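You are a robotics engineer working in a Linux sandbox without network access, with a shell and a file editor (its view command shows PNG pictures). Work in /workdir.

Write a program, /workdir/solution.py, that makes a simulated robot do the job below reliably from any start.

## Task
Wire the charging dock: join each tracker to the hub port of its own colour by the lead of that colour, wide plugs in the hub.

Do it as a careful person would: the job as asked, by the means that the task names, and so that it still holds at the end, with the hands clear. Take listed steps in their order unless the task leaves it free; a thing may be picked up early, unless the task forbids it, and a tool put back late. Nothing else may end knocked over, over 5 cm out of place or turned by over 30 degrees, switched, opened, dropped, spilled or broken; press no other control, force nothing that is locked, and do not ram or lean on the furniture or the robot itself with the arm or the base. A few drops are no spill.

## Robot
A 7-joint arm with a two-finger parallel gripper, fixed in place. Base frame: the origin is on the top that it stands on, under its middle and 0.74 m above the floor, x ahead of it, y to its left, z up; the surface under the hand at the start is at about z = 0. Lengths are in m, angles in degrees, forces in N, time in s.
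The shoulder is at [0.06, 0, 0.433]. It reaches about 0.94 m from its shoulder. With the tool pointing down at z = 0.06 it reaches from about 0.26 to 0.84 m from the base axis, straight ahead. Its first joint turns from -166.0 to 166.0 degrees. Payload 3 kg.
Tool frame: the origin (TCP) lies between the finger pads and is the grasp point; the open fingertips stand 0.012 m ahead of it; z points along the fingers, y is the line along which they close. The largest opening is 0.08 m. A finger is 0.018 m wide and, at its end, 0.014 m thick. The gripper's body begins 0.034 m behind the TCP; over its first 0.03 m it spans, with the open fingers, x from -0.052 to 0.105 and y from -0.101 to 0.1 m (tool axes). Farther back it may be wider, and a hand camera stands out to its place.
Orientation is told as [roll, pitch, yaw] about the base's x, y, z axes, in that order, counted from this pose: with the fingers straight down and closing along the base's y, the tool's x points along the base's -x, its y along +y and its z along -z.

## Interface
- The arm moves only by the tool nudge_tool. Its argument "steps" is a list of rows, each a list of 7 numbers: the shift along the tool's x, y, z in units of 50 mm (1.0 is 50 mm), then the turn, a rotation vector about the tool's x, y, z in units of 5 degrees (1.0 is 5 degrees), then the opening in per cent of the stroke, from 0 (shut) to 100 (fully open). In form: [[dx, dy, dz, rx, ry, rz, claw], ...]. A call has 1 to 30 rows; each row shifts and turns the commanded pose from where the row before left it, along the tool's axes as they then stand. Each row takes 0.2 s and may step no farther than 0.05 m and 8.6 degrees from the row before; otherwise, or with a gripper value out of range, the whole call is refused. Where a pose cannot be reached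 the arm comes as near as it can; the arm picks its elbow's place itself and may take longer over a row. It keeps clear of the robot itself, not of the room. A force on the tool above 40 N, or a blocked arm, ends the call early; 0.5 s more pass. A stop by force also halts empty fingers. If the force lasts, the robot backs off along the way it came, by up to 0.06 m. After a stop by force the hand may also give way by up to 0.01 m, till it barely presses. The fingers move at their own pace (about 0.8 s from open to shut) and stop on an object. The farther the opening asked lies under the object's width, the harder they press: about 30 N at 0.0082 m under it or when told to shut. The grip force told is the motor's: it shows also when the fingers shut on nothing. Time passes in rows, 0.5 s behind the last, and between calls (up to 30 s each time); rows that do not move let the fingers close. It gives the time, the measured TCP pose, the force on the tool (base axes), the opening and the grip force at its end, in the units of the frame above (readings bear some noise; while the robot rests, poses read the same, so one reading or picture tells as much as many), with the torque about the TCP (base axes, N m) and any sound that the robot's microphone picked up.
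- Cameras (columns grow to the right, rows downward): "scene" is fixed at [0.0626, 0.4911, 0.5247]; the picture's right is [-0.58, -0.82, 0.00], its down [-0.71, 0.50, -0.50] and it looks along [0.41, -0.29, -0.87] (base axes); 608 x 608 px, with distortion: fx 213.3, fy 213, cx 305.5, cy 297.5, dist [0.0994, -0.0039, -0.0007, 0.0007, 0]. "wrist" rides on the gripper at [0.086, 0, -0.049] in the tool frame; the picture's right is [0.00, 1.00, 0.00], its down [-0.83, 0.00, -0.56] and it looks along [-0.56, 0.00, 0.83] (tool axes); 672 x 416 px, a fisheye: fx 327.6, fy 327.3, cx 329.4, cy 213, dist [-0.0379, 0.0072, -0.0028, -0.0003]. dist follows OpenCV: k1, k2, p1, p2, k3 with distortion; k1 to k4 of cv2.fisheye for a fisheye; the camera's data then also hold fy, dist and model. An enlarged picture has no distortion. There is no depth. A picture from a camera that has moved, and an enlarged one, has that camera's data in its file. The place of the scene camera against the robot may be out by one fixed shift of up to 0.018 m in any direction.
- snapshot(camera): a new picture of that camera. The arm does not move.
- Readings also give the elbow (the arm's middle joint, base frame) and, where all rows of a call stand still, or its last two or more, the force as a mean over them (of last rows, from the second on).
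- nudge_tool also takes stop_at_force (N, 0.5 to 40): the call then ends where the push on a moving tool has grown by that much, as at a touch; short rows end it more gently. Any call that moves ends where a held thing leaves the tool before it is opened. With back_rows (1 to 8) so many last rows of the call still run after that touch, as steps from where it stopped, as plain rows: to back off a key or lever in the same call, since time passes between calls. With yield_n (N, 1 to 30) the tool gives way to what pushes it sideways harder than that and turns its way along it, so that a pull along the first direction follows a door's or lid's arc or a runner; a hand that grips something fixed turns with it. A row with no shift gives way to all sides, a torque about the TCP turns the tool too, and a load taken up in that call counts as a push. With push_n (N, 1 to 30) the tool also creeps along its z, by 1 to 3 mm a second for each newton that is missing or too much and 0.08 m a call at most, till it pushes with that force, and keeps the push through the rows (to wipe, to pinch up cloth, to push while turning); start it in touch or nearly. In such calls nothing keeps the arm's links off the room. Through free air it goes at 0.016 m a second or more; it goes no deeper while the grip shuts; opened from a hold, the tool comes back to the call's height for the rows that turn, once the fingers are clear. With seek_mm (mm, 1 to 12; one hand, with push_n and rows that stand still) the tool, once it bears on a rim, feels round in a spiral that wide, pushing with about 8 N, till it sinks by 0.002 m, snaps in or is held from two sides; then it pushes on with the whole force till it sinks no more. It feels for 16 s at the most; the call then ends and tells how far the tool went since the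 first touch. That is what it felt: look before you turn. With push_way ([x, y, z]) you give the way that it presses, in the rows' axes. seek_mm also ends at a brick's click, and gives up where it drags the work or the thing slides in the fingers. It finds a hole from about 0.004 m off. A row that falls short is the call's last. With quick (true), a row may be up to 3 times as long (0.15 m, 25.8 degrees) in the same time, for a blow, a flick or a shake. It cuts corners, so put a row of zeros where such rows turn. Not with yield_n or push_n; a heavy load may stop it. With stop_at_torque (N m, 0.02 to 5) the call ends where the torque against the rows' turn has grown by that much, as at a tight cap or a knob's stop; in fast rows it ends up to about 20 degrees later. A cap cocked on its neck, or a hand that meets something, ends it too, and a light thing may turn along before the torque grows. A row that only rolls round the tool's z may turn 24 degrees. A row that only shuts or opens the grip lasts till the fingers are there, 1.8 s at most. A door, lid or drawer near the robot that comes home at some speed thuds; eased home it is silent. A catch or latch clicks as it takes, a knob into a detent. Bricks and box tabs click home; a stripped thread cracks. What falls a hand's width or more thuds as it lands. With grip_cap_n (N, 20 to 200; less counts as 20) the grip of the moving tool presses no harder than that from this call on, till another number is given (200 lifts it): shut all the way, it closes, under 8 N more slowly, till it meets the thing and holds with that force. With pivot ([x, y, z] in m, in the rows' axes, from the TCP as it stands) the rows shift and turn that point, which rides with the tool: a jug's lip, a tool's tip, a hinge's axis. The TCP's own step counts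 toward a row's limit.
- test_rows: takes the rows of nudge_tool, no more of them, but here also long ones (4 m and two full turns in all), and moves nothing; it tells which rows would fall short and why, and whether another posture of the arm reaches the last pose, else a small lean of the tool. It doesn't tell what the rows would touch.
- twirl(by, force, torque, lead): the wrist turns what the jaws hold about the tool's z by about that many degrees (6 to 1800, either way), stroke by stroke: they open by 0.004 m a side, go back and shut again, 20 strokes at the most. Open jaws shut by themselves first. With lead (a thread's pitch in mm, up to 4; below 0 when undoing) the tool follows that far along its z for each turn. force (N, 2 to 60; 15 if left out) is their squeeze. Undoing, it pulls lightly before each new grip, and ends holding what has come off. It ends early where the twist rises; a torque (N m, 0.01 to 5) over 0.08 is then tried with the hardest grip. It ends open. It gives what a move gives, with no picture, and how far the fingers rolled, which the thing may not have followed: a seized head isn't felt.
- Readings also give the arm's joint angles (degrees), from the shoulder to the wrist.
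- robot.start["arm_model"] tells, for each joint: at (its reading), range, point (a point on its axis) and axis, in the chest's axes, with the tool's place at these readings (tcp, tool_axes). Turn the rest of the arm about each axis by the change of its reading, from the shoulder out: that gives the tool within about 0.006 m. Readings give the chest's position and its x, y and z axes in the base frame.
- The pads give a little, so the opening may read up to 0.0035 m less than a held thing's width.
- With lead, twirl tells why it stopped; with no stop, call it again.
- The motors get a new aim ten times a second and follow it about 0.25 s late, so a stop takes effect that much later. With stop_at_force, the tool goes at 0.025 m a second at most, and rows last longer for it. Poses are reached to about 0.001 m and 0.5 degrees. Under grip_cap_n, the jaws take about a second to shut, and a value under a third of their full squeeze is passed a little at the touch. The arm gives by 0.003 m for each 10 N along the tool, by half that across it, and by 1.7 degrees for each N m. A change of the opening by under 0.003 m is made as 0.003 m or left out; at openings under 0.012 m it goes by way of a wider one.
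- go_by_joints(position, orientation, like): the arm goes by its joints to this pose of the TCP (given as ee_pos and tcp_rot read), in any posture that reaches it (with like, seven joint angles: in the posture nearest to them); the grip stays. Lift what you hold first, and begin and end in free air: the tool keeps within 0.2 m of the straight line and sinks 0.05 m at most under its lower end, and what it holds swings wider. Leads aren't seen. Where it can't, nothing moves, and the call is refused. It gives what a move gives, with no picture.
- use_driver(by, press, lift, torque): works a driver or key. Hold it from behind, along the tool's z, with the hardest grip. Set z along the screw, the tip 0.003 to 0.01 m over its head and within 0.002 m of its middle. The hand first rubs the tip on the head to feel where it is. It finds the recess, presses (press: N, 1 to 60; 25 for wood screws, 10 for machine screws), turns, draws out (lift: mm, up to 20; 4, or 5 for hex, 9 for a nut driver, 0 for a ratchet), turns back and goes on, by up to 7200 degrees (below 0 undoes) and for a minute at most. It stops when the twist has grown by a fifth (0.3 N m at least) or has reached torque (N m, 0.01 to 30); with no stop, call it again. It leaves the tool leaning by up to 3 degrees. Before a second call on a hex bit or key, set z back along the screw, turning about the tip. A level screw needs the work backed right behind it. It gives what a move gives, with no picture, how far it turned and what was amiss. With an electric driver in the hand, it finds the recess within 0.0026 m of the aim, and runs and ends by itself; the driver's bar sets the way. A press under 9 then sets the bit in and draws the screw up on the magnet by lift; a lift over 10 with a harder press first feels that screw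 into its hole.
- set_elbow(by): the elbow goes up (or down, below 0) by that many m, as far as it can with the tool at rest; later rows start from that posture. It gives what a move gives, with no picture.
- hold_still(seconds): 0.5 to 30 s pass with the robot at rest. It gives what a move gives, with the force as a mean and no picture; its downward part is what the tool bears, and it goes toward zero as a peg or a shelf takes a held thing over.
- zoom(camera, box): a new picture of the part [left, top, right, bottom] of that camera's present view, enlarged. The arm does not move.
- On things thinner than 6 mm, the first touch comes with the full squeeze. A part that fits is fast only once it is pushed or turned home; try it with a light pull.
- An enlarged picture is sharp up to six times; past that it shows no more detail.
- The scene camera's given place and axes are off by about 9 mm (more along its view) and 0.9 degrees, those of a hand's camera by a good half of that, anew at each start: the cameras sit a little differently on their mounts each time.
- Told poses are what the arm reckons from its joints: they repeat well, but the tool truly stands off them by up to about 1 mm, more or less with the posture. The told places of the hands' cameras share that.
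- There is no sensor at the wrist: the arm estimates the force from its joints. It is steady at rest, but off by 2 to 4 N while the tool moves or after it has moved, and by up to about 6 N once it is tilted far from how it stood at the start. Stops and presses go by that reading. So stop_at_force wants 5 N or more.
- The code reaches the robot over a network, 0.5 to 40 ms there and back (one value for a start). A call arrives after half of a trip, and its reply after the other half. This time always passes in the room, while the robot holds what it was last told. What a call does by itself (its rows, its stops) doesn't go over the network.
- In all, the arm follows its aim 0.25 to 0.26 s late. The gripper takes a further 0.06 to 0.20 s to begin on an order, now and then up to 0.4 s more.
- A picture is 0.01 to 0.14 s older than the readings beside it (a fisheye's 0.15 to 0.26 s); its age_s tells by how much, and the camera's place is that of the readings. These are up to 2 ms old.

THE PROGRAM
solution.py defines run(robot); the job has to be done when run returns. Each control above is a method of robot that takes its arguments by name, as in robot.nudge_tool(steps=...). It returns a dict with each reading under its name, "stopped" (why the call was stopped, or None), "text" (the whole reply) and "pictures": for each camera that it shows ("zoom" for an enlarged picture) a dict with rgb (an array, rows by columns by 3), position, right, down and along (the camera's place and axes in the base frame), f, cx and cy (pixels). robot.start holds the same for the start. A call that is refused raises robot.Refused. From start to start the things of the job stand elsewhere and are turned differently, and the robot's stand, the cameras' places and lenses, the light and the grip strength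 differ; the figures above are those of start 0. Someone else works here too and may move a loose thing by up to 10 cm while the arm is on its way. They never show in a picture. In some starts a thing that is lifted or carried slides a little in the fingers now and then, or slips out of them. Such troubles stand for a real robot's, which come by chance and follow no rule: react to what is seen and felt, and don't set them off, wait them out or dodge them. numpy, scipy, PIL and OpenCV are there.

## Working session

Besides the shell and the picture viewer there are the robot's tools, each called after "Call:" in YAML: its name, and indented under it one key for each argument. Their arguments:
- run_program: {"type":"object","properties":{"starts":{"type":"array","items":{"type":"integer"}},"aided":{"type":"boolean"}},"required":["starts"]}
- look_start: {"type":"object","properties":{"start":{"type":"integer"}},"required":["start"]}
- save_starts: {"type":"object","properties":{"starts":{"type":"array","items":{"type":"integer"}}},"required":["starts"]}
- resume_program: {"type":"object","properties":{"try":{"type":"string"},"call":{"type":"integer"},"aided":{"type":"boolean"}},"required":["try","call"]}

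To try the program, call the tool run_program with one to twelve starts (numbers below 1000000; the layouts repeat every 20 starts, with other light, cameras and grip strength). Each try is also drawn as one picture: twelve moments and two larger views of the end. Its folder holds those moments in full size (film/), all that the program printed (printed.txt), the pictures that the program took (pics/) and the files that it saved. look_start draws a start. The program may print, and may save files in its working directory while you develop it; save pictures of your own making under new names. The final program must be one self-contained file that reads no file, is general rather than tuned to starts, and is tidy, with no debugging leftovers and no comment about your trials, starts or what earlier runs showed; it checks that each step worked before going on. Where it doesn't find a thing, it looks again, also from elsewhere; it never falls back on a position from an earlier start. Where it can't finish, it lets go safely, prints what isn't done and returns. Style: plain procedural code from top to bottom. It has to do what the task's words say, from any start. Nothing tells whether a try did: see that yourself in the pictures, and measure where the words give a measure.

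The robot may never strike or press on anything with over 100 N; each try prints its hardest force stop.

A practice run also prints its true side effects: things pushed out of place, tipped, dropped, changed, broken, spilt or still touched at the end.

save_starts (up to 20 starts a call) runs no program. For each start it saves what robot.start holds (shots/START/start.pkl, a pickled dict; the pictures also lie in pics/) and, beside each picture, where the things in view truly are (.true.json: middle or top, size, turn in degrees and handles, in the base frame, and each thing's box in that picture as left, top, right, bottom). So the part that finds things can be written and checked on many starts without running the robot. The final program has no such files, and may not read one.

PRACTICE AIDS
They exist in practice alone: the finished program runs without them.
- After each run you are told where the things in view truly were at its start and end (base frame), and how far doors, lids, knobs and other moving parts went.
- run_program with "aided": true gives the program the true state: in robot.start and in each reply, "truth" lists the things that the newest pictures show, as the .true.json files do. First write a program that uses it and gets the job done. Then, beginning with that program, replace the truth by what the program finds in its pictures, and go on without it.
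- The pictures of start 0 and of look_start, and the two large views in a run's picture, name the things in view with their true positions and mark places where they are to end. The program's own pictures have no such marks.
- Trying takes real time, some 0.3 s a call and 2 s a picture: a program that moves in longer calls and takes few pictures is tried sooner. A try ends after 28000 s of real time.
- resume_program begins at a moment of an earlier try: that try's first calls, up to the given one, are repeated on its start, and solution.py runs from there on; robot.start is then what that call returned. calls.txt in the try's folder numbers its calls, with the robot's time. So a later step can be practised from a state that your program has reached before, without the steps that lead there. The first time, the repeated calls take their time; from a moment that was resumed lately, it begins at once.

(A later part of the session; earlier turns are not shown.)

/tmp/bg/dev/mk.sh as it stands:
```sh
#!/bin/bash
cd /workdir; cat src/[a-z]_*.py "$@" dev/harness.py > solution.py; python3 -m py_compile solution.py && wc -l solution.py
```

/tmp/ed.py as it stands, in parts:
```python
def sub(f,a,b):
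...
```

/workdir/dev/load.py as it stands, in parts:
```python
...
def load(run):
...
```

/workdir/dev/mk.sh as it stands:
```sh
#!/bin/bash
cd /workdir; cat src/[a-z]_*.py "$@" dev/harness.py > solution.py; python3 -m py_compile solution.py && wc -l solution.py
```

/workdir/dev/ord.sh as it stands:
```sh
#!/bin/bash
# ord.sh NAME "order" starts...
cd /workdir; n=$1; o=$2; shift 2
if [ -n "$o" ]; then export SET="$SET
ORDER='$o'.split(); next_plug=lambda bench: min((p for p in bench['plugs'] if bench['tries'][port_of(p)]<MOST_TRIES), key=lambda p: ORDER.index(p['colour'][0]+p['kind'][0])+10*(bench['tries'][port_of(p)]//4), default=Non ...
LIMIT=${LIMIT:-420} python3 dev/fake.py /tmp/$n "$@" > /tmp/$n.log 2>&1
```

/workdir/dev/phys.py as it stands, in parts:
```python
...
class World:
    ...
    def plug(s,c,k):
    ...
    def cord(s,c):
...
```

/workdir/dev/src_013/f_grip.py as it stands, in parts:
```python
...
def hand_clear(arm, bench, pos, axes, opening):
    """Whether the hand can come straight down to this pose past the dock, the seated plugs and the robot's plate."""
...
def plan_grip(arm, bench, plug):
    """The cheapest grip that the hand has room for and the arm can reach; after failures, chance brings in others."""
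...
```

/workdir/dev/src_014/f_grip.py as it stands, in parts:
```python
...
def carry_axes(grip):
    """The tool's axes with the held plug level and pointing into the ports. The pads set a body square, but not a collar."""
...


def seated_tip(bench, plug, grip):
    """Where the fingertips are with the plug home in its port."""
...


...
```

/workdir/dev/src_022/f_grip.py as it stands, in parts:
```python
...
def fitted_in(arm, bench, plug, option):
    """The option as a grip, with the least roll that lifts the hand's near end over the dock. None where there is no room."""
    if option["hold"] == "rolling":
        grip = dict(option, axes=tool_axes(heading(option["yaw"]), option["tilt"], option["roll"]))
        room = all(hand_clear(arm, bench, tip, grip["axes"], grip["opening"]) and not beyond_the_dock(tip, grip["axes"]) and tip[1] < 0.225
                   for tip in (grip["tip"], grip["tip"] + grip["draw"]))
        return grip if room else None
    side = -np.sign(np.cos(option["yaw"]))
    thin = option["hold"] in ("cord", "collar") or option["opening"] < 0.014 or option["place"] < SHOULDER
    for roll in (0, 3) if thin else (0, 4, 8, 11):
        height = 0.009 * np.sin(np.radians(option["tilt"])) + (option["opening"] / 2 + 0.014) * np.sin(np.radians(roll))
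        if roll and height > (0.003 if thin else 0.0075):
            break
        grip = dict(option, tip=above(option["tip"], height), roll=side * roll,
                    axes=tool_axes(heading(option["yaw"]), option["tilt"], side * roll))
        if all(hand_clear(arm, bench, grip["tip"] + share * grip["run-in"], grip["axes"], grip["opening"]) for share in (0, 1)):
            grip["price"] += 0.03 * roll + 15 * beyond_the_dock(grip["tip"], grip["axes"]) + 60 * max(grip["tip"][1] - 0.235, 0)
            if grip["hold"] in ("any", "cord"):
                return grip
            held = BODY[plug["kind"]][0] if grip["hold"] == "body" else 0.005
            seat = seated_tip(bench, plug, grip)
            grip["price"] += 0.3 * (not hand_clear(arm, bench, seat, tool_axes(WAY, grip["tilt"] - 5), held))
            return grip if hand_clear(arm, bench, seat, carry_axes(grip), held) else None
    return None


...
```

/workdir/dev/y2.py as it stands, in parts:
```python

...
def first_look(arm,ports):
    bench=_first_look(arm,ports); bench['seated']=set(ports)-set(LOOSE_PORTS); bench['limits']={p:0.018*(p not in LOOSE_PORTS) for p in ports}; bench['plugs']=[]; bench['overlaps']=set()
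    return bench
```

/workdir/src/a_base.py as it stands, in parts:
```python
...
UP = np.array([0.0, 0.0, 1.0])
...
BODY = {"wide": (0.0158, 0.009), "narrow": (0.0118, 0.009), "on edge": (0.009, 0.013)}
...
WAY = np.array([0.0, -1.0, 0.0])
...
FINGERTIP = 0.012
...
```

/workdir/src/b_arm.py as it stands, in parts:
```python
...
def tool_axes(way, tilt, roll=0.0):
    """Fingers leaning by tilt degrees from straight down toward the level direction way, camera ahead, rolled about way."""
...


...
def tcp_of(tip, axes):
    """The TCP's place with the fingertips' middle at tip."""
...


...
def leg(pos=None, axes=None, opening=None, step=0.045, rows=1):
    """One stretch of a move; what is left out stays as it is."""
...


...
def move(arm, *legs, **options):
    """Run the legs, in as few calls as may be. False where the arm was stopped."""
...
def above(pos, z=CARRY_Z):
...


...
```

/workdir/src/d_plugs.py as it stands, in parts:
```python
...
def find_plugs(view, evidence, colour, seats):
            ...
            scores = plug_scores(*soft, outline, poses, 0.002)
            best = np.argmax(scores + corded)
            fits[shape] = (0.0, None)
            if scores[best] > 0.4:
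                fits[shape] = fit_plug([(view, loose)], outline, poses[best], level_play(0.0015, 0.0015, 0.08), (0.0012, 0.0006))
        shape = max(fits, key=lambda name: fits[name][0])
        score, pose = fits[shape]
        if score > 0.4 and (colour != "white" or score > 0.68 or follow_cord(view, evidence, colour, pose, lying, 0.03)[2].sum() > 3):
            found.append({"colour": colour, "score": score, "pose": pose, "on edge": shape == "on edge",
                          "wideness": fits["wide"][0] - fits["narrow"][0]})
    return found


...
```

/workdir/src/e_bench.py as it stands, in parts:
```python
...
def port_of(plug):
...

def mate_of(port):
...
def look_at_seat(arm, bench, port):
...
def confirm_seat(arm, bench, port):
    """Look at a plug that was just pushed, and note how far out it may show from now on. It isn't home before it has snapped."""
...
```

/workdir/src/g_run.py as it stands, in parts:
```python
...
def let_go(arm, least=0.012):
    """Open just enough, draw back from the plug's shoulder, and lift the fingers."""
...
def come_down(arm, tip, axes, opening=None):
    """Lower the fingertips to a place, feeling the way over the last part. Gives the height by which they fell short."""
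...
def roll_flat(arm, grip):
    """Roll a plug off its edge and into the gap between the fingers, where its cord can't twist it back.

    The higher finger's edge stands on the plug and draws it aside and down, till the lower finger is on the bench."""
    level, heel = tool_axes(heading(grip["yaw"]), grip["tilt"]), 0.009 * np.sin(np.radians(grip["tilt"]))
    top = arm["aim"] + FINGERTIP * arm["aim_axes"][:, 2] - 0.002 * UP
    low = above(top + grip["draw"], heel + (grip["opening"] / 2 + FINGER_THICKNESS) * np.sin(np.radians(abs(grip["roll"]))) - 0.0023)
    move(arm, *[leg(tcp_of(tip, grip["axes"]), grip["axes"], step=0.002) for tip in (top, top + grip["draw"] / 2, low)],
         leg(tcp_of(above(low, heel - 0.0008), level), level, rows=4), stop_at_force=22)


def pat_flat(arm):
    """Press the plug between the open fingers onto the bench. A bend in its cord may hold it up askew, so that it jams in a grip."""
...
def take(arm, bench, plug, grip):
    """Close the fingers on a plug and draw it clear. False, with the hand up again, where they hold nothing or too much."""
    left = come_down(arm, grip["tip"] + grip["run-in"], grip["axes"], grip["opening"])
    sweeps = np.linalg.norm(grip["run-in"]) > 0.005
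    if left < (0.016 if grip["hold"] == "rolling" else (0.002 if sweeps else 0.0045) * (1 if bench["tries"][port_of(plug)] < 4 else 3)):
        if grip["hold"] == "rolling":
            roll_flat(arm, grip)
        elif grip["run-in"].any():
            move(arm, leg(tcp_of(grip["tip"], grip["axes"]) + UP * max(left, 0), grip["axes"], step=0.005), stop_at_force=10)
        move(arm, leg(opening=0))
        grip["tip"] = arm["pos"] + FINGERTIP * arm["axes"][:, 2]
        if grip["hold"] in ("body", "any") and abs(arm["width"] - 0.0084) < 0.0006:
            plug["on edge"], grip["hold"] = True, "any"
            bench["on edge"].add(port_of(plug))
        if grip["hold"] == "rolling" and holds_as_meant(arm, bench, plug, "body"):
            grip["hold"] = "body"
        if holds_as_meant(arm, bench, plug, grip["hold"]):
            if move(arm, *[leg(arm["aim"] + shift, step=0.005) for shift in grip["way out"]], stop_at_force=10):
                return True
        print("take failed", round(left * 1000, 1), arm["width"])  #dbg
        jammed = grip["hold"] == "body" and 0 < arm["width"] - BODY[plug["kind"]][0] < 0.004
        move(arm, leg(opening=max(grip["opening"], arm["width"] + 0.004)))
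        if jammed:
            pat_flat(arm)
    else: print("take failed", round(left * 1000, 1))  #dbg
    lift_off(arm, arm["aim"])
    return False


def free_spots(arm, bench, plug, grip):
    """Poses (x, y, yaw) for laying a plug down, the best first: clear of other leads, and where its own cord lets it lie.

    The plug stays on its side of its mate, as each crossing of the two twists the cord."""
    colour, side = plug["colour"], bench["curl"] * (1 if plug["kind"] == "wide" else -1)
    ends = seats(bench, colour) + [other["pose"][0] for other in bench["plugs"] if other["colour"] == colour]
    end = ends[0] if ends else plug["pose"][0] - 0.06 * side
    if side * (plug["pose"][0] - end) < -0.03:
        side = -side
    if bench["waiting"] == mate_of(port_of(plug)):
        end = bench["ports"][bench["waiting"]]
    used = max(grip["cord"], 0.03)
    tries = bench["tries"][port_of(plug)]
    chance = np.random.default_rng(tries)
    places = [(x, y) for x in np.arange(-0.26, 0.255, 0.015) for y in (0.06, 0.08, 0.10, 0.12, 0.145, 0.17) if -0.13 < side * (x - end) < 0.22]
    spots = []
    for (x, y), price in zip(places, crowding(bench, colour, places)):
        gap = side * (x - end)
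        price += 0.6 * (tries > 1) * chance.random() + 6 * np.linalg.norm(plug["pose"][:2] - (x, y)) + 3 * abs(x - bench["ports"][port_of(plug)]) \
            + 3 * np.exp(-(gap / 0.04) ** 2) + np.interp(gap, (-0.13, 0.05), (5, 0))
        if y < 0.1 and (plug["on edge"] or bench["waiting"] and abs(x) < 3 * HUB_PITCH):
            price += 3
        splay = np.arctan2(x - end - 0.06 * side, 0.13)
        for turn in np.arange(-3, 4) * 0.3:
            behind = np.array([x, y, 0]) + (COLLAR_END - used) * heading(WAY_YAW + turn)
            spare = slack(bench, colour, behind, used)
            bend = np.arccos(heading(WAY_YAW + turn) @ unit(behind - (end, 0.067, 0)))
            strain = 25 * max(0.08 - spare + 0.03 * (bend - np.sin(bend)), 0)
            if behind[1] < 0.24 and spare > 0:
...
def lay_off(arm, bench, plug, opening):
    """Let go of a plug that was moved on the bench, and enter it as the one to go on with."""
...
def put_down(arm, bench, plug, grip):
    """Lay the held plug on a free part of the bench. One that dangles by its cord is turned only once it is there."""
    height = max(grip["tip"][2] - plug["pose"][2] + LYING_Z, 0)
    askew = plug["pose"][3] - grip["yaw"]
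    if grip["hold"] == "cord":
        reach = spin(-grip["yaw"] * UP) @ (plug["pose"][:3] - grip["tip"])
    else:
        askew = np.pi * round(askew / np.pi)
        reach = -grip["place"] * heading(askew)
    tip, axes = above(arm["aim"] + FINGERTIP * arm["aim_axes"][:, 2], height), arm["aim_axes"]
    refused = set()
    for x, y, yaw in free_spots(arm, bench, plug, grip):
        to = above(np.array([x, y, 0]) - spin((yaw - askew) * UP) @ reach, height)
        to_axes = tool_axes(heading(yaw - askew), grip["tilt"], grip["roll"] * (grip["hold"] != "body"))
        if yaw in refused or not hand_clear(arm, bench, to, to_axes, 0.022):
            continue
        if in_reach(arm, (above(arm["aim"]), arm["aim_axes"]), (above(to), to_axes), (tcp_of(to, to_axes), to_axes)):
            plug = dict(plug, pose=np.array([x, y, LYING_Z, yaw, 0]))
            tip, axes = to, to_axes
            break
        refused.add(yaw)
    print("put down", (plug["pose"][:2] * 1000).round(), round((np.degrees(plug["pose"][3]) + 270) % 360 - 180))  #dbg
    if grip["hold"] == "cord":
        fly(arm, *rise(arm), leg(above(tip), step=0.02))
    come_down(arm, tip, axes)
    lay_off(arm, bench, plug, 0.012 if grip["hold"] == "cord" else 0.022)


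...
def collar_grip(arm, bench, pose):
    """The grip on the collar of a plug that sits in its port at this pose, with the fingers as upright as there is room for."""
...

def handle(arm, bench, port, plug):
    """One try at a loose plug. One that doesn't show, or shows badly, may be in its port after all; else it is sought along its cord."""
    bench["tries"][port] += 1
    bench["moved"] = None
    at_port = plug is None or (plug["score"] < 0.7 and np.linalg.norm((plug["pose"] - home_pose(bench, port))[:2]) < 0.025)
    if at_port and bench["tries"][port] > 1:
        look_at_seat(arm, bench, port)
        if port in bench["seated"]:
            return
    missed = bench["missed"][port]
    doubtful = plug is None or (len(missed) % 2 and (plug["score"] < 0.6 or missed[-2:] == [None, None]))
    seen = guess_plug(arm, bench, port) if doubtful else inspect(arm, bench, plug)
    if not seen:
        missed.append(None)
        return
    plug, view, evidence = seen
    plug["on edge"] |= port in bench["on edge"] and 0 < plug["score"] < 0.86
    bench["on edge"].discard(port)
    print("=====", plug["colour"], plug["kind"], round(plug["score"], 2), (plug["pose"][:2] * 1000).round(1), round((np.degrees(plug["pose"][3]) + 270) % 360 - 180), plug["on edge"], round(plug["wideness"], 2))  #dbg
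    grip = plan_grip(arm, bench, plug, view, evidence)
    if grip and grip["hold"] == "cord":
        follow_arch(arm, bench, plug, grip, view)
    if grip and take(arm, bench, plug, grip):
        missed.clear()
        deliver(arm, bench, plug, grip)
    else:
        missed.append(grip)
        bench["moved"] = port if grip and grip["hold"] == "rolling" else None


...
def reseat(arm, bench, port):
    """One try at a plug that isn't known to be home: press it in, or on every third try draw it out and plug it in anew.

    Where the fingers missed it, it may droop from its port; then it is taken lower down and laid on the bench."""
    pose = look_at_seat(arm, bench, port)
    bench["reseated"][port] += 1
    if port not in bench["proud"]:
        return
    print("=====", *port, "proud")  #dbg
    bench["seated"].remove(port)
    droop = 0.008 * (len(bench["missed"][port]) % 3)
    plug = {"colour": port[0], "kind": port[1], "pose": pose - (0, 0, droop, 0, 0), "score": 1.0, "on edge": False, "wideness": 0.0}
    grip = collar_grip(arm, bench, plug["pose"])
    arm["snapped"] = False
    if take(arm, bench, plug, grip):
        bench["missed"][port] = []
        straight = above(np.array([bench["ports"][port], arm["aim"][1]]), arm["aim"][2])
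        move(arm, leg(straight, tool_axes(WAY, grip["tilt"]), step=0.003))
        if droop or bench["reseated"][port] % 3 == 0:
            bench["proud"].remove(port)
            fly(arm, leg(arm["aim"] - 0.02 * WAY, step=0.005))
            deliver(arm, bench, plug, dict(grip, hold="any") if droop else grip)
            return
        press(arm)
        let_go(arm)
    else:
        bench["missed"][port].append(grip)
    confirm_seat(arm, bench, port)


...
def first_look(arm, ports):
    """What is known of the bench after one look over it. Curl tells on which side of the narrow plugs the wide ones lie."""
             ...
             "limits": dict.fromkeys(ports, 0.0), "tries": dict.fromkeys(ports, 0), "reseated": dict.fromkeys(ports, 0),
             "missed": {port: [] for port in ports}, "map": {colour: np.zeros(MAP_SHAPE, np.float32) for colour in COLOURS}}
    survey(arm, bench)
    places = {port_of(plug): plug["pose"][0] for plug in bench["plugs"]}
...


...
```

```bash
cd /workdir; cat /tmp/ed.py; cp -r src dev/src_031; cat > /tmp/p1.py <<'EOF'
import sys; sys.path.insert(0,'/tmp')
from ed import sub
g='src/g_run.py'; f='src/f_grip.py'
sub(g,'''    The higher finger's edge stands on the plug and draws it aside and down, till the lower finger is on the bench."""''',
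'''    The higher finger's edge stands on the plug and draws it aside and down, till the lower finger is on the bench.
    The hand then eases off, so that the fingers don't shut under load. False where they didn't get down beside the plug."""''')
sub(g,'''         leg(tcp_of(above(low, heel - 0.0008), level), level, rows=4), stop_at_force=22)
''','''         leg(tcp_of(above(low, heel - 0.0008), level), level, rows=4), stop_at_force=22)
    move(arm, leg(arm["pos"], arm["axes"]))
    return (arm["pos"] + FINGERTIP * arm["axes"][:, 2])[2] < heel + 0.006
''')
sub(g,'''    if left < (0.016 if grip["hold"] == "rolling" else (0.002 if sweeps else 0.0045) * (1 if bench["tries"][port_of(plug)] < 4 else 3)):
        if grip["hold"] == "rolling":
            roll_flat(arm, grip)
        elif grip["run-in"].any():
''','''    if grip["hold"] == "rolling":
        landed = left < 0.016 and roll_flat(arm, grip)
    else:
        landed = left < (0.002 if sweeps else 0.0045) * (1 if bench["tries"][port_of(plug)] < 4 else 3)
    if landed:
        if grip["run-in"].any():
''')
sub(g,'''    The plug stays on its side of its mate, as each crossing of the two twists the cord."""''',
'''    The plug stays on its side of its mate, as each crossing of the two twists the cord. Places where it lay to no avail cost more."""''')
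sub(g,'''    tries = bench["tries"][port_of(plug)]
    chance''','''    tries, laid = bench["tries"][port_of(plug)], bench["laid"][port_of(plug)]
    chance''')
sub(g,'''        if y < 0.1 and (plug["on edge"]''','''        price += sum(1.5 * np.exp(-(np.linalg.norm(place - (x, y)) / 0.035) ** 2) + 0.4 * (y < 0.11) for place in laid)
        if y < 0.1 and (plug["on edge"]''')
sub(g,'''    come_down(arm, tip, axes)
    lay_off(''','''    come_down(arm, tip, axes)
    bench["laid"][port_of(plug)].append(plug["pose"][:2])
    lay_off(''')
sub(g,'''def handle(arm, bench, port, plug):''','''def seated_plug(port, pose):
    return {"colour": port[0], "kind": port[1], "pose": pose, "score": 1.0, "on edge": False, "wideness": 0.0}


def unplug(arm, bench, port):
    """Draw a tracker's plug out by its body and lay it on the bench, so that the twist can go out of its cord. Its mate goes next."""
    pose = look_at_seat(arm, bench, port)
    if port not in bench["seated"]:
        return
    print("=====", *port, "unplug")  #dbg
    grip = dict(collar_grip(arm, bench, pose), hold="body", place=-0.005, tilt=14, axes=tool_axes(WAY, 14), opening=0.019,
                tip=pose[:3] - 0.005 * WAY - 0.003 * UP)
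    if not take(arm, bench, seated_plug(port, pose), grip):
        return
    if not move(arm, leg(arm["aim"] - 0.014 * WAY, step=0.001), leg(arm["aim"] - 0.025 * WAY, step=0.006)):
        let_go(arm)
        confirm_seat(arm, bench, port)
        return
    bench["seated"].remove(port)
    bench["proud"].discard(port)
    bench["waiting"] = mate_of(port)
    put_down(arm, bench, seated_plug(port, pose), grip)
    bench["waiting"], bench["moved"] = None, mate_of(port)


def handle(arm, bench, port, plug):''')
sub(g,'''    grip = plan_grip(arm, bench, plug, view, evidence)
''','''    if port[1] == "wide" and mate_of(port) in bench["seated"] and bench["tries"][port] % (4 if plug["on edge"] else 12) == 0:
        unplug(arm, bench, mate_of(port))
        return
    grip = plan_grip(arm, bench, plug, view, evidence)
''')
sub(g,'''    """One try at a loose plug. One that doesn't show, or shows badly, may be in its port after all; else it is sought along its cord."""''',
'''    """One try at a loose plug. One that doesn't show, or shows badly, may be in its port after all; else it is sought along its cord.

    A wide plug that its cord keeps on edge, or that can't be got in for another reason, has its other end freed."""''')
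sub(g,'''    plug = {"colour": port[0], "kind": port[1], "pose": pose - (0, 0, droop, 0, 0), "score": 1.0, "on edge": False, "wideness": 0.0}
''','''    plug = seated_plug(port, pose - (0, 0, droop, 0, 0))
''')
sub(g,'''             "missed": {port: [] for port in ports}, "map":''','''             "missed": {port: [] for port in ports}, "laid": {port: [] for port in ports},
             "map":''')
sub(f,'''        return grip if room else None
''','''        seat = seated_tip(bench, plug, dict(grip, tip=plug["pose"][:3]))
        return grip if room and hand_clear(arm, bench, seat, carry_axes(grip), BODY[plug["kind"]][0]) else None
''')
EOF
python3 /tmp/p1.py && dev/mk.sh dev/y2.py; grep -n "waiting" src/*.py | cut -c1-170
```

```text
def sub(f,a,b):
    s=open(f).read(); assert s.count(a)==1,(f,a,s.count(a)); open(f,'w').write(s.replace(a,b))
1727 solution.py
src/f_grip.py:164:    strung = [name for name in others if len(seats(bench, name)) == 2 or name in (bench["waiting"] or ())]
src/g_run.py:98:    if bench["waiting"] == mate_of(port_of(plug)):
src/g_run.py:99:        end = bench["ports"][bench["waiting"]]
src/g_run.py:110:        if y < 0.1 and (plug["on edge"] or bench["waiting"] and abs(x) < 3 * HUB_PITCH):
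src/g_run.py:293:    if grip["hold"] in ("body", "collar") and not bench["waiting"]:
src/g_run.py:323:    bench["waiting"] = mate_of(port)
src/g_run.py:325:    bench["waiting"], bench["moved"] = None, mate_of(port)
src/g_run.py:365:    bench["waiting"] = port_of(plug)
src/g_run.py:367:    bench["waiting"], bench["moved"] = None, port_of(plug)
src/g_run.py:412:    bench = {"ports": ports, "seated": set(), "proud": set(), "on edge": set(), "plugs": [], "moved": None, "waiting": None,
```

Call:
resume_program:
  try: "025_start161"
  call: 279
  aided: true

```text
start 161: the program ran to its end; ended at 892 s after 288 calls; force stops 1, the hardest at 40 N; side effects: none; picture: runs/032_start161/film.png
truly, at the start (base frame, m): red lead middle [0.59, 0.426, 0.002]; wide red plug middle [0.608, 0.323, 0.005], turned 173.0 degrees; narrow red plug middle [0.548, 0.332, 0.005], turned 173.0 degrees; yellow lead middle [0.445, 0.454, 0.002]; wide yellow plug middle [0.486, 0.358, 0.005], turned -174.0 degrees; narrow yellow plug middle [0.427, 0.353, 0.005], turned -174.0 degrees; green lead middle [0.304, 0.458, 0.003]; wide green plug middle [0.361, 0.371, 0.005], turned -164.0 degrees; narrow green plug middle [0.303, 0.356, 0.005], turned -165.0 degrees; blue lead middle [0.281, 0.451, 0.004]; wide blue plug middle [0.255, 0.334, 0.005], turned 159.0 degrees; narrow blue plug middle [0.207, 0.402, 0.005], turned 155.0 degrees; white lead middle [0.133, 0.425, 0.002]; wide white plug middle [0.157, 0.324, 0.005], turned 177.0 degrees; narrow white plug middle [0.098, 0.329, 0.005], turned 177.0 degrees; cooler middle [-0.058, 0.443, 0.053], turned 180.0 degrees
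truly, at the end (base frame, m): red lead middle [0.42, 0.363, 0.021]; wide red plug middle [0.346, 0.284, 0.034], turned 180.0 degrees; narrow red plug middle [0.492, 0.286, 0.034], turned -179.0 degrees; yellow lead middle [0.469, 0.347, 0.016]; wide yellow plug middle [0.374, 0.285, 0.033], turned -178.0 degrees; narrow yellow plug middle [0.565, 0.286, 0.034], turned -179.0 degrees; green lead middle [0.229, 0.366, 0.019]; wide green plug middle [0.317, 0.285, 0.034], turned -180.0 degrees; narrow green plug middle [0.114, 0.286, 0.034], turned 177.0 degrees; blue lead middle [0.34, 0.372, 0.018]; wide blue plug middle [0.433, 0.285, 0.034], turned 1.0 degrees; narrow blue plug middle [0.258, 0.286, 0.033], turned 178.0 degrees; white lead middle [0.289, 0.356, 0.025]; wide white plug middle [0.404, 0.285, 0.034], turned -179.0 degrees; narrow white plug middle [0.186, 0.286, 0.034], turned 178.0 degrees; cooler middle [-0.058, 0.443, 0.053], turned 180.0 degrees
All five leads are plugged in.
real s 781 cpu 41.7
```

```bash
cd /workdir; grep -v '^  #' runs/032_start161/trace.txt | cut -c1-150 | grep -v '^seat '; grep -A16 'unplug' runs/032_start161/trace.txt | cut -c1-170 | grep -v test_rows
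```

```text
{('green', 'wide'): -0.058, ('red', 'wide'): -0.029, ('yellow', 'wide'): 0, ('white', 'wide'): 0.029, ('blue', 'wide'): 0.058, ('green', 'narrow'): -0
survey [('rw', 0.5, -27, 17, 5), ('rn', 0.48, 133, 18, 3), ('yw', 0.49, 189, 18, 3), ('yn', 0.45, 2, 17, -11), ('gw', 0.48, -62, 17, -1), ('gn', 0.48,
survey [('ww', 0.7, 55, 153, 91)]
===== white wide 0.96 [ 54.9 153.1] 92 True -0.3
grip any at 20 tilt 7 turn 0 roll 0 open 15 run-in 0 out [0. 0.] price 3.37 refused 0
put down [ -5. 170.] 52
===== white wide 0.9 [  8.3 163.2] 73 True -0.26
grip any at 0 tilt 7 turn 0 roll 0 open 15 run-in 0 out [0. 0.] price 3.07 refused 0
put down [-50. 100.] 34
===== white wide 0.81 [-55.1  91.9] 58 True 0.27
grip any at 20 tilt 7 turn 0 roll -8 open 15 run-in 0 out [0. 0.] price 3.90 refused 0
put down [-80. 170.] 52
===== white wide 0.89 [-59.8 180.5] 50 False -0.38
grip collar at -23 tilt 7 turn 0 roll 0 open 12 run-in -1 out [0. 0.] price 0.73 refused 0
in hand wide 0.69 [  1.7   3.3   0.  -22.    0. ] 0.77 [  1.8  -2.    1.8 -24.8 -97.8]
press False False 0.0055 [1.4, 2.1, -1.3]
short 10.2
in hand wide 0.72 [-0.3  2.7  0.   6.8  0. ] 0.77 [  -0.2    5.5   -1.8   41.3 -104.2]
in hand wide 0.81 [ 0.3  0.   0.  32.1  0. ] 0.85 [  0.3   0.6  -0.9  28.3 -64.3]
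put down [-140.  100.] 0
===== white wide 0.88 [-133.5  105.8] 4 True -0.22
grip any at 10 tilt 7 turn 0 roll 0 open 15 run-in 0 out [0. 0.] price 3.22 refused 0
put down [-35. 120.] 52
===== white wide 0.87 [-28.6 121.3] 36 True -0.26
grip any at 20 tilt 7 turn 0 roll 0 open 15 run-in 0 out [0. 0.] price 3.51 refused 0
put down [-110.  170.] 52
===== white wide 0.79 [-89.  165.5] 54 True -0.16
grip any at 10 tilt 7 turn 0 roll 0 open 15 run-in 0 out [0. 0.] price 3.28 refused 0
put down [ 25. 170.] 52
===== white wide 0.75 [ 10.7 167.1] 77 True -0.21
===== white narrow unplug
take failed -0.0 0.0115
===== white wide 0.85 [ 12.3 168.9] 79 True -0.15
grip any at 10 tilt 7 turn -14 roll 0 open 21 run-in 0 out [0. 0.] price 3.58 refused 0
put down [-125.  170.] 52
===== white wide 0.94 [-125.5  209.7] 135 False 0.33
grip collar at -23 tilt 7 turn 0 roll 0 open 12 run-in -2 out [0. 0.] price 0.83 refused 0
in hand wide 0.76 [   1.     0.4    0.  -121.7    0. ] 0.86 [   0.8   -5.7    5.  -184.1 -170.1]
press False False 0.0045 [0.9, 0.9, -0.5]
short 9.8
in hand wide 0.78 [ 0.1 -0.5  0.  -1.5  0. ] 0.86 [   0.6   -4.3    2.7    0.6 -239.9]
seek  -19.6 [-0.0016, -0.0209, -0.0006]
put down [-65. 170.] 52
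===== white wide 0.96 [-57.2 184.7] 107 False 0.28
grip collar at -23 tilt 7 turn 0 roll 0 open 22 run-in 12 out [0. 0.] price 2.99 refused 0
in hand wide 0.7 [  2.1  -1.5   0.  -76.1   0. ] 0.73 [   2.6   -7.9    1.9  -26.5 -118.1]
press False False 0.0053 [0.9, 0.5, -0.8]
short 5.2
press False False 0.0053 [0.8, 1.3, -1.1]
===== white wide 0.78 [13.  31.6] 3 True -0.18
===== white narrow unplug
take failed -0.1 0.0115
===== white wide 0.78 [13.1 31.1] 3 True -0.26
grip cord at -16 tilt 7 turn 27 roll 0 open 12 run-in 0 out [-10.  59.] price 6.70 refused 0
arch 0.88 [ 0.  1. 23.]
put down [-35. 120.] 52
===== white wide 0.7 [-31.  125.6] 25 True -0.14
grip any at 10 tilt 7 turn 0 roll 0 open 15 run-in 0 out [0. 0.] price 3.30 refused 0
put down [ 25. 170.] 52
===== white wide 0.74 [  7.9 168.7] 70 True -0.08
grip any at -12 tilt 7 turn -14 roll 0 open 21 run-in 0 out [0. 0.] price 3.82 refused 0
put down [ -5. 170.] 52
===== white wide 0.82 [ -3.5 172.7] 71 True -0.24
===== white narrow unplug
take failed -0.1 0.0115
===== white wide 0.77 [ -2.7 174.1] 70 True -0.25
grip any at 0 tilt 7 turn -14 roll 0 open 21 run-in 0 out [0. 0.] price 3.37 refused 0
put down [-245.  120.] -34
===== white wide 0.88 [-251.8  122.6] -5 False 0.32
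grip collar at -24 tilt 7 turn -8 roll 0 open 25 run-in 36 out [0. 0.] price 3.14 refused 0
take failed 0.6 0.016
===== white wide 0.87 [-252.3  122.9] -12 False 0.39
grip any at 10 tilt 7 turn 14 roll 0 open 28 run-in 0 out [0. 0.] price 3.97 refused 0
put down [-260.  120.] -17
===== white wide 0.83 [-260.8  118.5] -13 False 0.35
grip collar at -23 tilt 7 turn 0 roll 0 open 12 run-in -2 out [0. 0.] price 1.97 refused 0
in hand wide 0.8 [  1.2  10.9   0.  -36.8   0. ] 1.04 [   0.2    1.5    6.2  -25.3 -254.4]
seek snap -0.5 [0.0002, -0.0086, 0.0013]
All five leads are plugged in.
===== white narrow unplug
  #113 621.7 [0.1852, 0.2938, 0.067] [0.2, 14.1, 89.8] F [0.6, -0.5, 0.7] w 0.019 0.0 [70, 27, -4, 155, -19, 11, -4]  
  #114 623.2 [0.1845, 0.294, 0.0425] [0.2, 14.1, 89.7] F [0.8, 0.3, -0.3] w 0.019 0.1 [71, 33, -5, 153, -20, 8, -3]  
  #115 623.9 [0.1848, 0.2916, 0.0425] [0.2, 14.0, 89.7] F [0.8, 0.4, -0.9] w 0.019 0.0 [71, 33, -5, 153, -20, 8, -3]  
  #116 624.8 [0.1848, 0.292, 0.0426] [-0.1, 13.9, 90.0] F [0.7, 2.2, -0.3] w 0.0115 42.4 [72, 33, -6, 153, -20, 7, -3]  
take failed -0.0 0.0115
  #117 625.7 [0.1849, 0.292, 0.0425] [-0.1, 13.8, 90.0] F [-0.3, 0.4, -0.2] w 0.0195 0.0 [72, 33, -6, 153, -20, 7, -3]  
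  #118 627.4 [0.1848, 0.2918, 0.0897] [-0.2, 13.7, 89.9] F [1.2, 0.2, -1.3] w 0.0265 0.1 [69, 22, -3, 157, -19, 14, -5]  
  #119 629.3 [0.3618, 0.4897, 0.1223] [0.1, 32.0, 90.0] F [0.6, 1.2, 0.3] w 0.0265 0.1 [65, 47, -2, 93, -13, 69, -19]  
  #120 zoom {'camera': 'wrist', 'box': [165, 5, 495, 335]}
===== white wide 0.85 [ 12.3 168.9] 79 True -0.15
grip any at 10 tilt 7 turn -14 roll 0 open 21 run-in 0 out [0. 0.] price 3.58 refused 0
  #122 633.0 [0.3965, 0.439, 0.0566] [0.1, 7.0, 154.2] F [0.6, 0.6, -0.1] w 0.0215 0.1 [46, 43, 5, 119, -33, 18, -74]  
  #123 635.2 [0.3964, 0.4388, 0.0132] [0.1, 7.0, 154.2] F [1.0, 0.6, 0.9] w 0.0215 0.1 [48, 50, 2, 115, -34, 16, -72]  
  #124 636.1 [0.3963, 0.4387, 0.0132] [0.1, 7.0, 154.2] F [0.9, 0.2, 1.0] w 0.0083 42.3 [48, 50, 2, 115, -34, 16, -72]  
--
===== white narrow unplug
  #181 727.5 [0.185, 0.2942, 0.0674] [-0.1, 14.1, 89.6] F [-0.1, -0.7, 0.1] w 0.0192 0.0 [71, 27, -4, 155, -18, 11, -5]  
  #182 729.0 [0.186, 0.2942, 0.0424] [-0.1, 14.1, 89.6] F [-0.2, 0.9, 0.5] w 0.0192 0.1 [72, 33, -6, 153, -19, 8, -4]  
  #183 729.7 [0.1856, 0.2931, 0.0426] [0.1, 13.5, 90.2] F [-0.3, 1.4, 0.2] w 0.0192 0.0 [72, 33, -6, 153, -19, 7, -4]  
  #184 730.6 [0.1851, 0.2931, 0.0424] [-0.1, 14.0, 90.1] F [-3.4, 0.9, 11.4] w 0.0115 42.1 [72, 33, -6, 153, -19, 8, -4]  
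take failed -0.1 0.0115
  #185 732.9 [0.1849, 0.2935, 0.0423] [-0.1, 14.0, 90.1] F [0.8, 0.4, 0.7] w 0.0195 0.0 [72, 33, -6, 153, -19, 8, -4]  
  #186 735.1 [0.1858, 0.2925, 0.0896] [-0.1, 13.9, 90.1] F [1.7, -0.4, 0.0] w 0.0265 0.0 [69, 22, -4, 157, -18, 14, -6]  
  #187 737.0 [0.3876, 0.4065, 0.132] [0.1, 21.8, 90.0] F [0.0, 0.1, -0.3] w 0.0265 0.0 [57, 34, -3, 117, -15, 48, -24]  
  #188 zoom {'camera': 'wrist', 'box': [165, 5, 495, 335]}
===== white wide 0.78 [13.1 31.1] 3 True -0.26
grip cord at -16 tilt 7 turn 27 roll 0 open 12 run-in 0 out [-10.  59.] price 6.70 refused 0
  #190 738.9 [0.3473, 0.3914, 0.1316] [0.0, 21.8, 89.9] F [1.0, 0.2, 0.4] w 0.0265 0.1 [60, 30, -4, 125, -14, 45, -21]  
  #191 zoom {'camera': 'wrist', 'box': [165, 5, 495, 335]}
arch 0.88 [ 0.  1. 23.]
  #192 741.5 [0.3817, 0.3414, 0.0574] [0.2, 7.0, 120.5] F [-0.1, 0.2, -0.2] w 0.0125 0.0 [47, 37, -2, 134, -26, 12, -49]  
--
===== white narrow unplug
  #228 798.0 [0.1859, 0.294, 0.067] [-0.1, 13.9, 89.9] F [0.3, -1.3, 0.6] w 0.0192 0.1 [71, 27, -5, 155, -18, 11, -6]  
  #229 799.5 [0.1854, 0.2944, 0.0424] [-0.1, 13.9, 89.9] F [1.2, -0.6, 0.3] w 0.0192 0.0 [72, 33, -6, 153, -18, 8, -5]  
  #230 800.2 [0.1853, 0.2921, 0.0423] [-0.1, 13.8, 89.9] F [0.8, -0.1, -0.7] w 0.0192 0.2 [72, 33, -6, 153, -18, 7, -5]  
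  #231 801.3 [0.185, 0.2921, 0.0424] [-0.1, 13.9, 89.8] F [1.1, -0.2, -3.8] w 0.0115 42.4 [72, 33, -6, 153, -18, 7, -5]  
take failed -0.1 0.0115
  #232 802.7 [0.185, 0.2921, 0.0422] [-0.1, 13.8, 89.8] F [1.4, -0.1, -0.2] w 0.0195 0.0 [72, 33, -6, 153, -18, 7, -5]  
  #233 804.4 [0.1853, 0.2919, 0.0895] [0.3, 13.8, 89.9] F [0.7, 0.4, -0.2] w 0.0265 0.0 [69, 22, -3, 157, -17, 14, -7]  
  #234 806.3 [0.3479, 0.4986, 0.1227] [0.0, 32.1, 90.2] F [-1.3, 0.6, 0.2] w 0.0265 0.1 [66, 48, -2, 93, -12, 69, -19]  
  #235 zoom {'camera': 'wrist', 'box': [165, 5, 495, 335]}
===== white wide 0.77 [ -2.7 174.1] 70 True -0.25
grip any at 0 tilt 7 turn -14 roll 0 open 21 run-in 0 out [0. 0.] price 3.37 refused 0
  #237 810.2 [0.3715, 0.446, 0.0573] [-0.1, 7.3, 145.1] F [0.5, 0.1, -0.4] w 0.0215 0.1 [51, 42, 3, 121, -30, 19, -64]  
  #238 812.5 [0.3712, 0.4461, 0.0131] [0.0, 7.3, 145.1] F [1.1, 0.0, 2.9] w 0.0215 0.1 [52, 49, 1, 117, -31, 16, -62]  
  #239 813.6 [0.3711, 0.4461, 0.0131] [0.0, 7.2, 145.1] F [0.9, -1.0, 4.2] w 0.0083 42.0 [52, 49, 1, 117, -31, 16, -62]  
```

View /workdir/runs/032_start161/film.png

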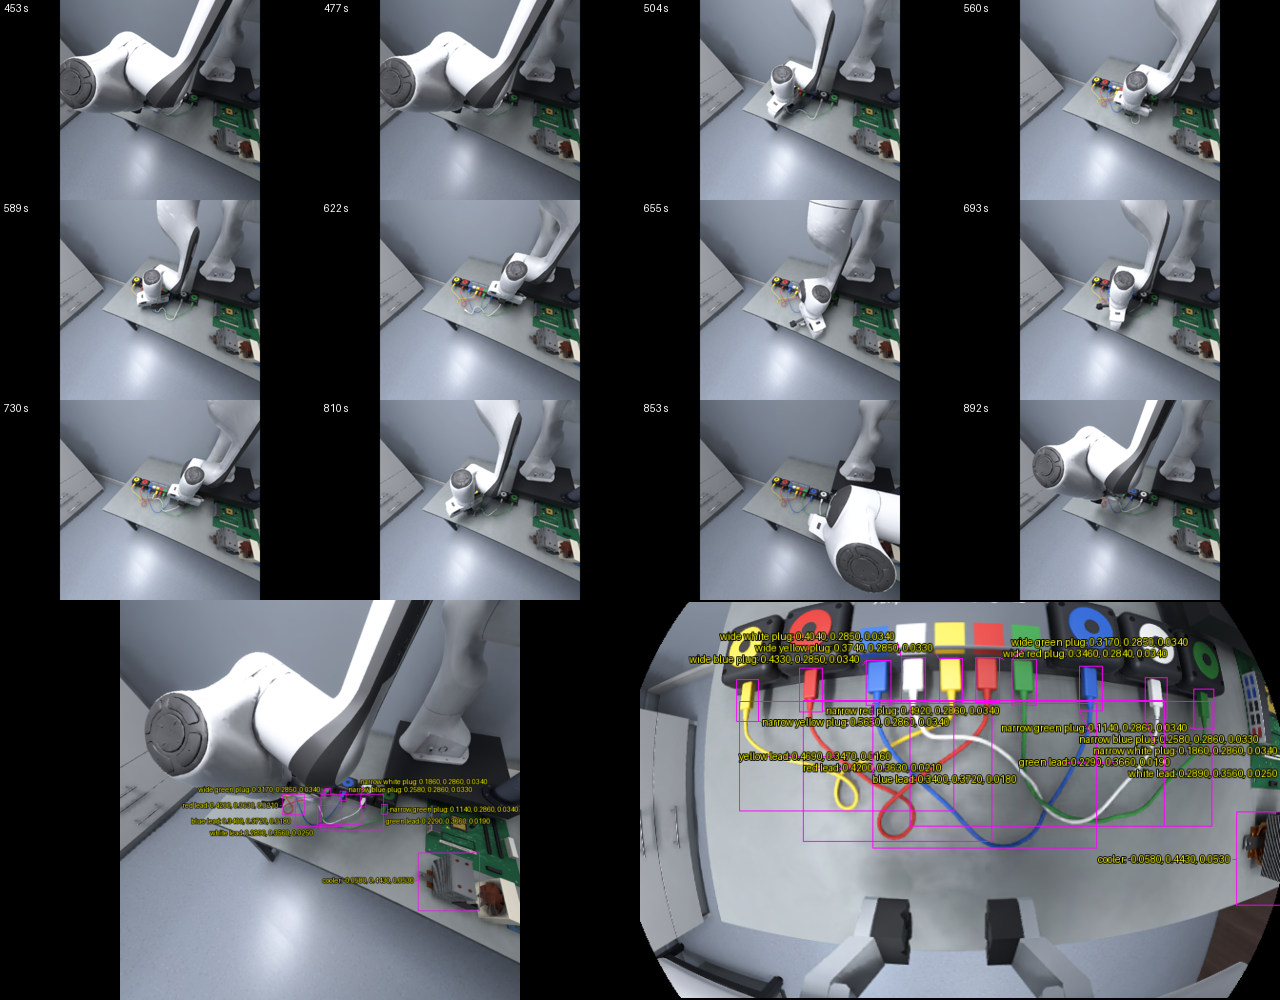

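```bash
cd /workdir; cat > /tmp/p2.py <<'EOF'
import sys; sys.path.insert(0,'/tmp')
from ed import sub
g='src/g_run.py'
sub(g,'''    if not take(arm, bench, seated_plug(port, pose), grip):
        return
    if not move(arm, leg(arm["aim"] - 0.014 * WAY, step=0.001), leg(arm["aim"] - 0.025 * WAY, step=0.006)):
        let_go(arm)
        confirm_seat(arm, bench, port)
        return
    bench["seated"].remove(port)
    bench["proud"].discard(port)
    bench["waiting"] = mate_of(port)
    put_down(arm, bench, seated_plug(port, pose), grip)
    bench["waiting"], bench["moved"] = None, mate_of(port)
''','''    bench["seated"].remove(port)
    bench["proud"].discard(port)
    if take(arm, bench, seated_plug(port, pose), grip):
        if move(arm, leg(arm["aim"] - 0.014 * WAY, step=0.001), leg(arm["aim"] - 0.025 * WAY, step=0.006)):
            bench["waiting"] = mate_of(port)
            put_down(arm, bench, seated_plug(port, pose), grip)
            bench["waiting"], bench["moved"] = None, mate_of(port)
            return
        let_go(arm)
    bench["seated"].add(port)
    look_at_seat(arm, bench, port)
''')
EOF
python3 /tmp/p2.py; sed "s/bench\['overlaps'\]=set()/bench['overlaps']=set(); bench['tries'][LOOSE_PORTS[0]]=3/" dev/y2.py > dev/y4.py; dev/mk.sh dev/y4.py
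```

```text
1727 solution.py
```

Call:
resume_program:
  try: "025_start161"
  call: 279
  aided: true

```text
start 161: the program ran to its end; ended at 696 s after 167 calls; force stops 0; side effects: none; picture: runs/033_start161/film.png
truly, at the start (base frame, m): red lead middle [0.59, 0.426, 0.002]; wide red plug middle [0.608, 0.323, 0.005], turned 173.0 degrees; narrow red plug middle [0.548, 0.332, 0.005], turned 173.0 degrees; yellow lead middle [0.445, 0.454, 0.002]; wide yellow plug middle [0.486, 0.358, 0.005], turned -174.0 degrees; narrow yellow plug middle [0.427, 0.353, 0.005], turned -174.0 degrees; green lead middle [0.304, 0.458, 0.003]; wide green plug middle [0.361, 0.371, 0.005], turned -164.0 degrees; narrow green plug middle [0.303, 0.356, 0.005], turned -165.0 degrees; blue lead middle [0.281, 0.451, 0.004]; wide blue plug middle [0.255, 0.334, 0.005], turned 159.0 degrees; narrow blue plug middle [0.207, 0.402, 0.005], turned 155.0 degrees; white lead middle [0.133, 0.425, 0.002]; wide white plug middle [0.157, 0.324, 0.005], turned 177.0 degrees; narrow white plug middle [0.098, 0.329, 0.005], turned 177.0 degrees; cooler middle [-0.058, 0.443, 0.053], turned 180.0 degrees
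truly, at the end (base frame, m): red lead middle [0.412, 0.355, 0.023]; wide red plug middle [0.346, 0.284, 0.034], turned 180.0 degrees; narrow red plug middle [0.493, 0.286, 0.034], turned -179.0 degrees; yellow lead middle [0.471, 0.353, 0.019]; wide yellow plug middle [0.376, 0.285, 0.034], turned 177.0 degrees; narrow yellow plug middle [0.565, 0.286, 0.034], turned -179.0 degrees; green lead middle [0.218, 0.367, 0.025]; wide green plug middle [0.317, 0.285, 0.034], turned 179.0 degrees; narrow green plug middle [0.114, 0.286, 0.034], turned 177.0 degrees; blue lead middle [0.339, 0.372, 0.025]; wide blue plug middle [0.433, 0.285, 0.034], turned 1.0 degrees; narrow blue plug middle [0.258, 0.286, 0.033], turned 178.0 degrees; white lead middle [0.282, 0.356, 0.038]; wide white plug middle [0.404, 0.284, 0.034], turned 1.0 degrees; narrow white plug middle [0.185, 0.287, 0.033], turned 0.0 degrees; cooler middle [-0.058, 0.443, 0.053], turned 180.0 degrees
All five leads are plugged in.
real s 392 cpu 32.4
```

```bash
cd /workdir; grep -v '^  #' runs/033_start161/trace.txt | cut -c1-150 | grep -v '^seat '; grep -A22 'unplug' runs/033_start161/trace.txt | cut -c1-170 | grep -v test_rows | head -40
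```

```text
{('green', 'wide'): -0.058, ('red', 'wide'): -0.029, ('yellow', 'wide'): 0, ('white', 'wide'): 0.029, ('blue', 'wide'): 0.058, ('green', 'narrow'): -0
survey [('rw', 0.47, 133, 18, 4), ('rn', 0.5, -27, 17, 4), ('yw', 0.49, 189, 18, 3), ('yn', 0.45, 2, 17, -11), ('gw', 0.47, -61, 17, -1), ('gn', 0.48,
survey [('ww', 0.7, 55, 153, 91)]
===== white wide 0.96 [ 54.9 153.1] 92 True -0.31
===== white narrow unplug
put down [-140.   80.] -34
===== white narrow 0.83 [-141.9   76.8] -15 False -0.38
grip body at 0 tilt 25 turn 0 roll 0 open 18 run-in 0 out [0. 0.] price 0.05 refused 0
in hand narrow 0.86 [ 0.3  4.   0.  -3.7  0. ] 1.08 [   0.5   -0.4    3.9    1.8 -290. ]
put down [-140.  170.] -34
===== white wide 0.53 [-158.2  159.9] -49 False -0.1
grip collar at -23 tilt 7 turn 0 roll 0 open 12 run-in -2 out [0. 0.] price 0.85 refused 0
take failed 0.3 0.0
===== white wide 0.77 [ 52.3 161.3] 122 False 0.24
grip collar at -23 tilt 7 turn 0 roll 0 open 22 run-in 36 out [-44. -28.] price 2.38 refused 0
in hand wide 0.95 [ 0.2  0.5  0.  -0.6  0. ] 0.99 [   0.2   -0.5   -0.4    5.3 -148.5]
in hand narrow 0.76 [ -1.1   0.5   0.  -56.8   0. ] 0.82 [  -1.4   -0.6   -0.3  -51.  -203.1]
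press True True 0.0043 [0.9, 25.1, -0.9]
===== white narrow 0.67 [-165.5  155.6] -69 False -0.22
grip collar at -23 tilt 7 turn 0 roll 0 open 12 run-in -2 out [0. 0.] price 0.57 refused 0
take failed 0.6 0.0
===== white narrow 0.72 [-165.8  155.5] -66 False -0.19
grip body at 0 tilt 14 turn 0 roll 0 open 18 run-in 0 out [0. 0.] price 1.64 refused 0
take failed 3.0 0.0125
pat 9.0
===== white narrow 0.61 [-172.5  143.5] -49 False 0.02
grip collar at -23 tilt 7 turn 0 roll 0 open 12 run-in -2 out [32. 28.] price 3.50 refused 0
in hand narrow 0.57 [-0.6 13.5  0.  14.8  0. ] 0.61 [  -0.1   12.2   -1.7   38.7 -393.1]
put down [-35. 100.] 0
===== white narrow 0.44 [ 9.5 34.9] -3 False -0.04
===== white narrow 0.51 [10.2 34.5] -3 False -0.15
===== white narrow 0.0 [-108.9  256.7] -171 False 0.0
grip cord at -76 tilt 7 turn 22 roll 0 open 18 run-in 0 out [ 68. -15.] price 4.26 refused 2
arch 0.0 [-0.  1.  1.]
take failed 0.3 0.0
===== white narrow 0.74 [-109.3  194.8] -40 False -0.12
grip body at 0 tilt 14 turn 0 roll 0 open 18 run-in 0 out [0. 0.] price 0.01 refused 0
put down [-110.  170.] -52
===== white narrow 0.77 [-108.7  175.6] -26 True -0.27
grip rolling at 1 tilt 16 turn 0 roll -16 open 13 run-in 0 out [0. 0.] price 1.22 refused 0
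in hand narrow 1.03 [ 0.3 -0.2  0.  -8.9  0. ] 1.0 [  0.4   0.4  -1.2  -4.  -44.8]
press False True 0.0115 [0.5, 17.3, -5.5]
All five leads are plugged in.
===== white narrow unplug
  #23 484.6 [0.1856, 0.2944, 0.0678] [0.2, 14.0, 89.8] F [0.7, -0.1, -0.5] w 0.019 0.0 [69, 27, -3, 155, -21, 12, -3]  
  #24 486.3 [0.1857, 0.2942, 0.0423] [0.2, 14.0, 89.8] F [0.4, 0.2, 0.8] w 0.019 0.1 [70, 33, -5, 153, -22, 8, -2]  
  #25 487.1 [0.1851, 0.2922, 0.0423] [0.2, 14.0, 89.8] F [0.8, 1.6, 0.4] w 0.019 0.0 [70, 33, -5, 153, -22, 8, -2]  
  #26 488.1 [0.185, 0.2923, 0.0423] [0.2, 14.0, 89.8] F [0.4, 1.8, 1.0] w 0.0115 41.9 [70, 33, -5, 153, -22, 8, -2]  
  #27 491.9 [0.1853, 0.3176, 0.0417] [0.2, 14.0, 89.8] F [0.8, -0.6, 0.7] w 0.0115 41.6 [69, 34, -2, 149, -20, 11, -2] pop 
put down [-140.   80.] -34
  #29 494.2 [0.2398, 0.3582, 0.0568] [0.0, 13.8, 55.6] F [1.4, -0.9, -0.3] w 0.0115 42.0 [59, 33, 4, 141, -1, 20, 8]  
  #30 496.8 [0.2394, 0.3577, 0.0141] [0.0, 13.8, 55.7] F [1.2, -0.2, -0.1] w 0.0115 42.3 [59, 41, 3, 137, -2, 16, 8]  stopped in row 9: the force on the tool changed by a
  #31 497.7 [0.2394, 0.3577, 0.0141] [0.0, 13.8, 55.7] F [1.2, -0.2, -0.2] w 0.0225 0.0 [59, 41, 3, 137, -2, 16, 8]  
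  #32 499.6 [0.2406, 0.3589, 0.0898] [-0.1, 14.1, 55.6] F [1.9, 0.4, -1.1] w 0.0265 0.0 [58, 27, 4, 143, -1, 24, 8]  
  #33 501.4 [0.1428, 0.3674, 0.1418] [-0.2, 22.0, 89.7] F [0.7, 0.7, -0.6] w 0.0265 0.1 [67, 18, 11, 144, -13, 40, -1]  
  #34 zoom {'camera': 'wrist', 'box': [140, 0, 520, 380]}
seat green narrow 0.73 [  0.5  -1.2   0.  -58.6   0. ]
  #35 503.7 [0.3543, 0.3667, 0.1418] [-0.1, 22.0, 89.6] F [0.8, -0.2, -0.2] w 0.0265 0.0 [54, 27, 0, 128, -18, 45, -20]  
  #36 zoom {'camera': 'wrist', 'box': [140, 0, 520, 380]}
seat blue narrow 0.69 [  1.   -0.2   0.  -50.4   0. ]
seat blue wide 0.83 [-0.8 -0.8  0.  11.   0. ]
seat green wide 0.94 [  0.2  -0.8   0.  -23.9   0. ]
seat red wide 0.74 [-0.1 -1.   0.  -2.2  0. ]
seat yellow wide 0.84 [  0.5  -0.2   0.  -36.4   0. ]
  #37 506.6 [0.5656, 0.3664, 0.1413] [0.1, 22.1, 90.2] F [0.9, 1.1, 0.3] w 0.0265 0.1 [44, 45, -4, 96, -17, 56, -39]  
```

```bash
cd /workdir; cat > /tmp/p3.py <<'EOF'
import sys; sys.path.insert(0,'/tmp')
from ed import sub
sub('src/d_plugs.py','''            found.append({"colour": colour, "score": score, "pose": pose, "on edge": shape == "on edge",
                          "wideness": fits["wide"][0] - fits["narrow"][0]})''',
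'''            found.append({"colour": colour, "score": score, "pose": pose, "on edge": shape == "on edge",
                          "wideness": -0.05 if shape == "on edge" else fits["wide"][0] - fits["narrow"][0]})''')
EOF
python3 /tmp/p3.py; dev/mk.sh; df -h /workdir /tmp | cat; du -sh runs; (STIFF=0.1 LIMIT=700 dev/ord.sh sa '' 1 &  STIFF=0.1 LIMIT=700 dev/ord.sh sb '' 16; wait); tail -n 5 /tmp/sa.log /tmp/sb.log | cut -c1-250
```

```text
1718 solution.py
Filesystem      Size  Used Avail Use% Mounted on
/dev/vda        252G  2.3G   79G   3% /
/dev/vda        252G  2.3G   79G   3% /
516M	runs
==> /tmp/sa.log <==
1 OK   ops 14 pops 0 t 300 hard 9 cpu 120

==> /tmp/sb.log <==
16 OK   ops 16 pops 0 t 345 hard 44 cpu 119
```

```bash
cd /workdir; rm -rf dev/src_031; cp -r src dev/src_034; dev/mk.sh
```

```text
1718 solution.py
```

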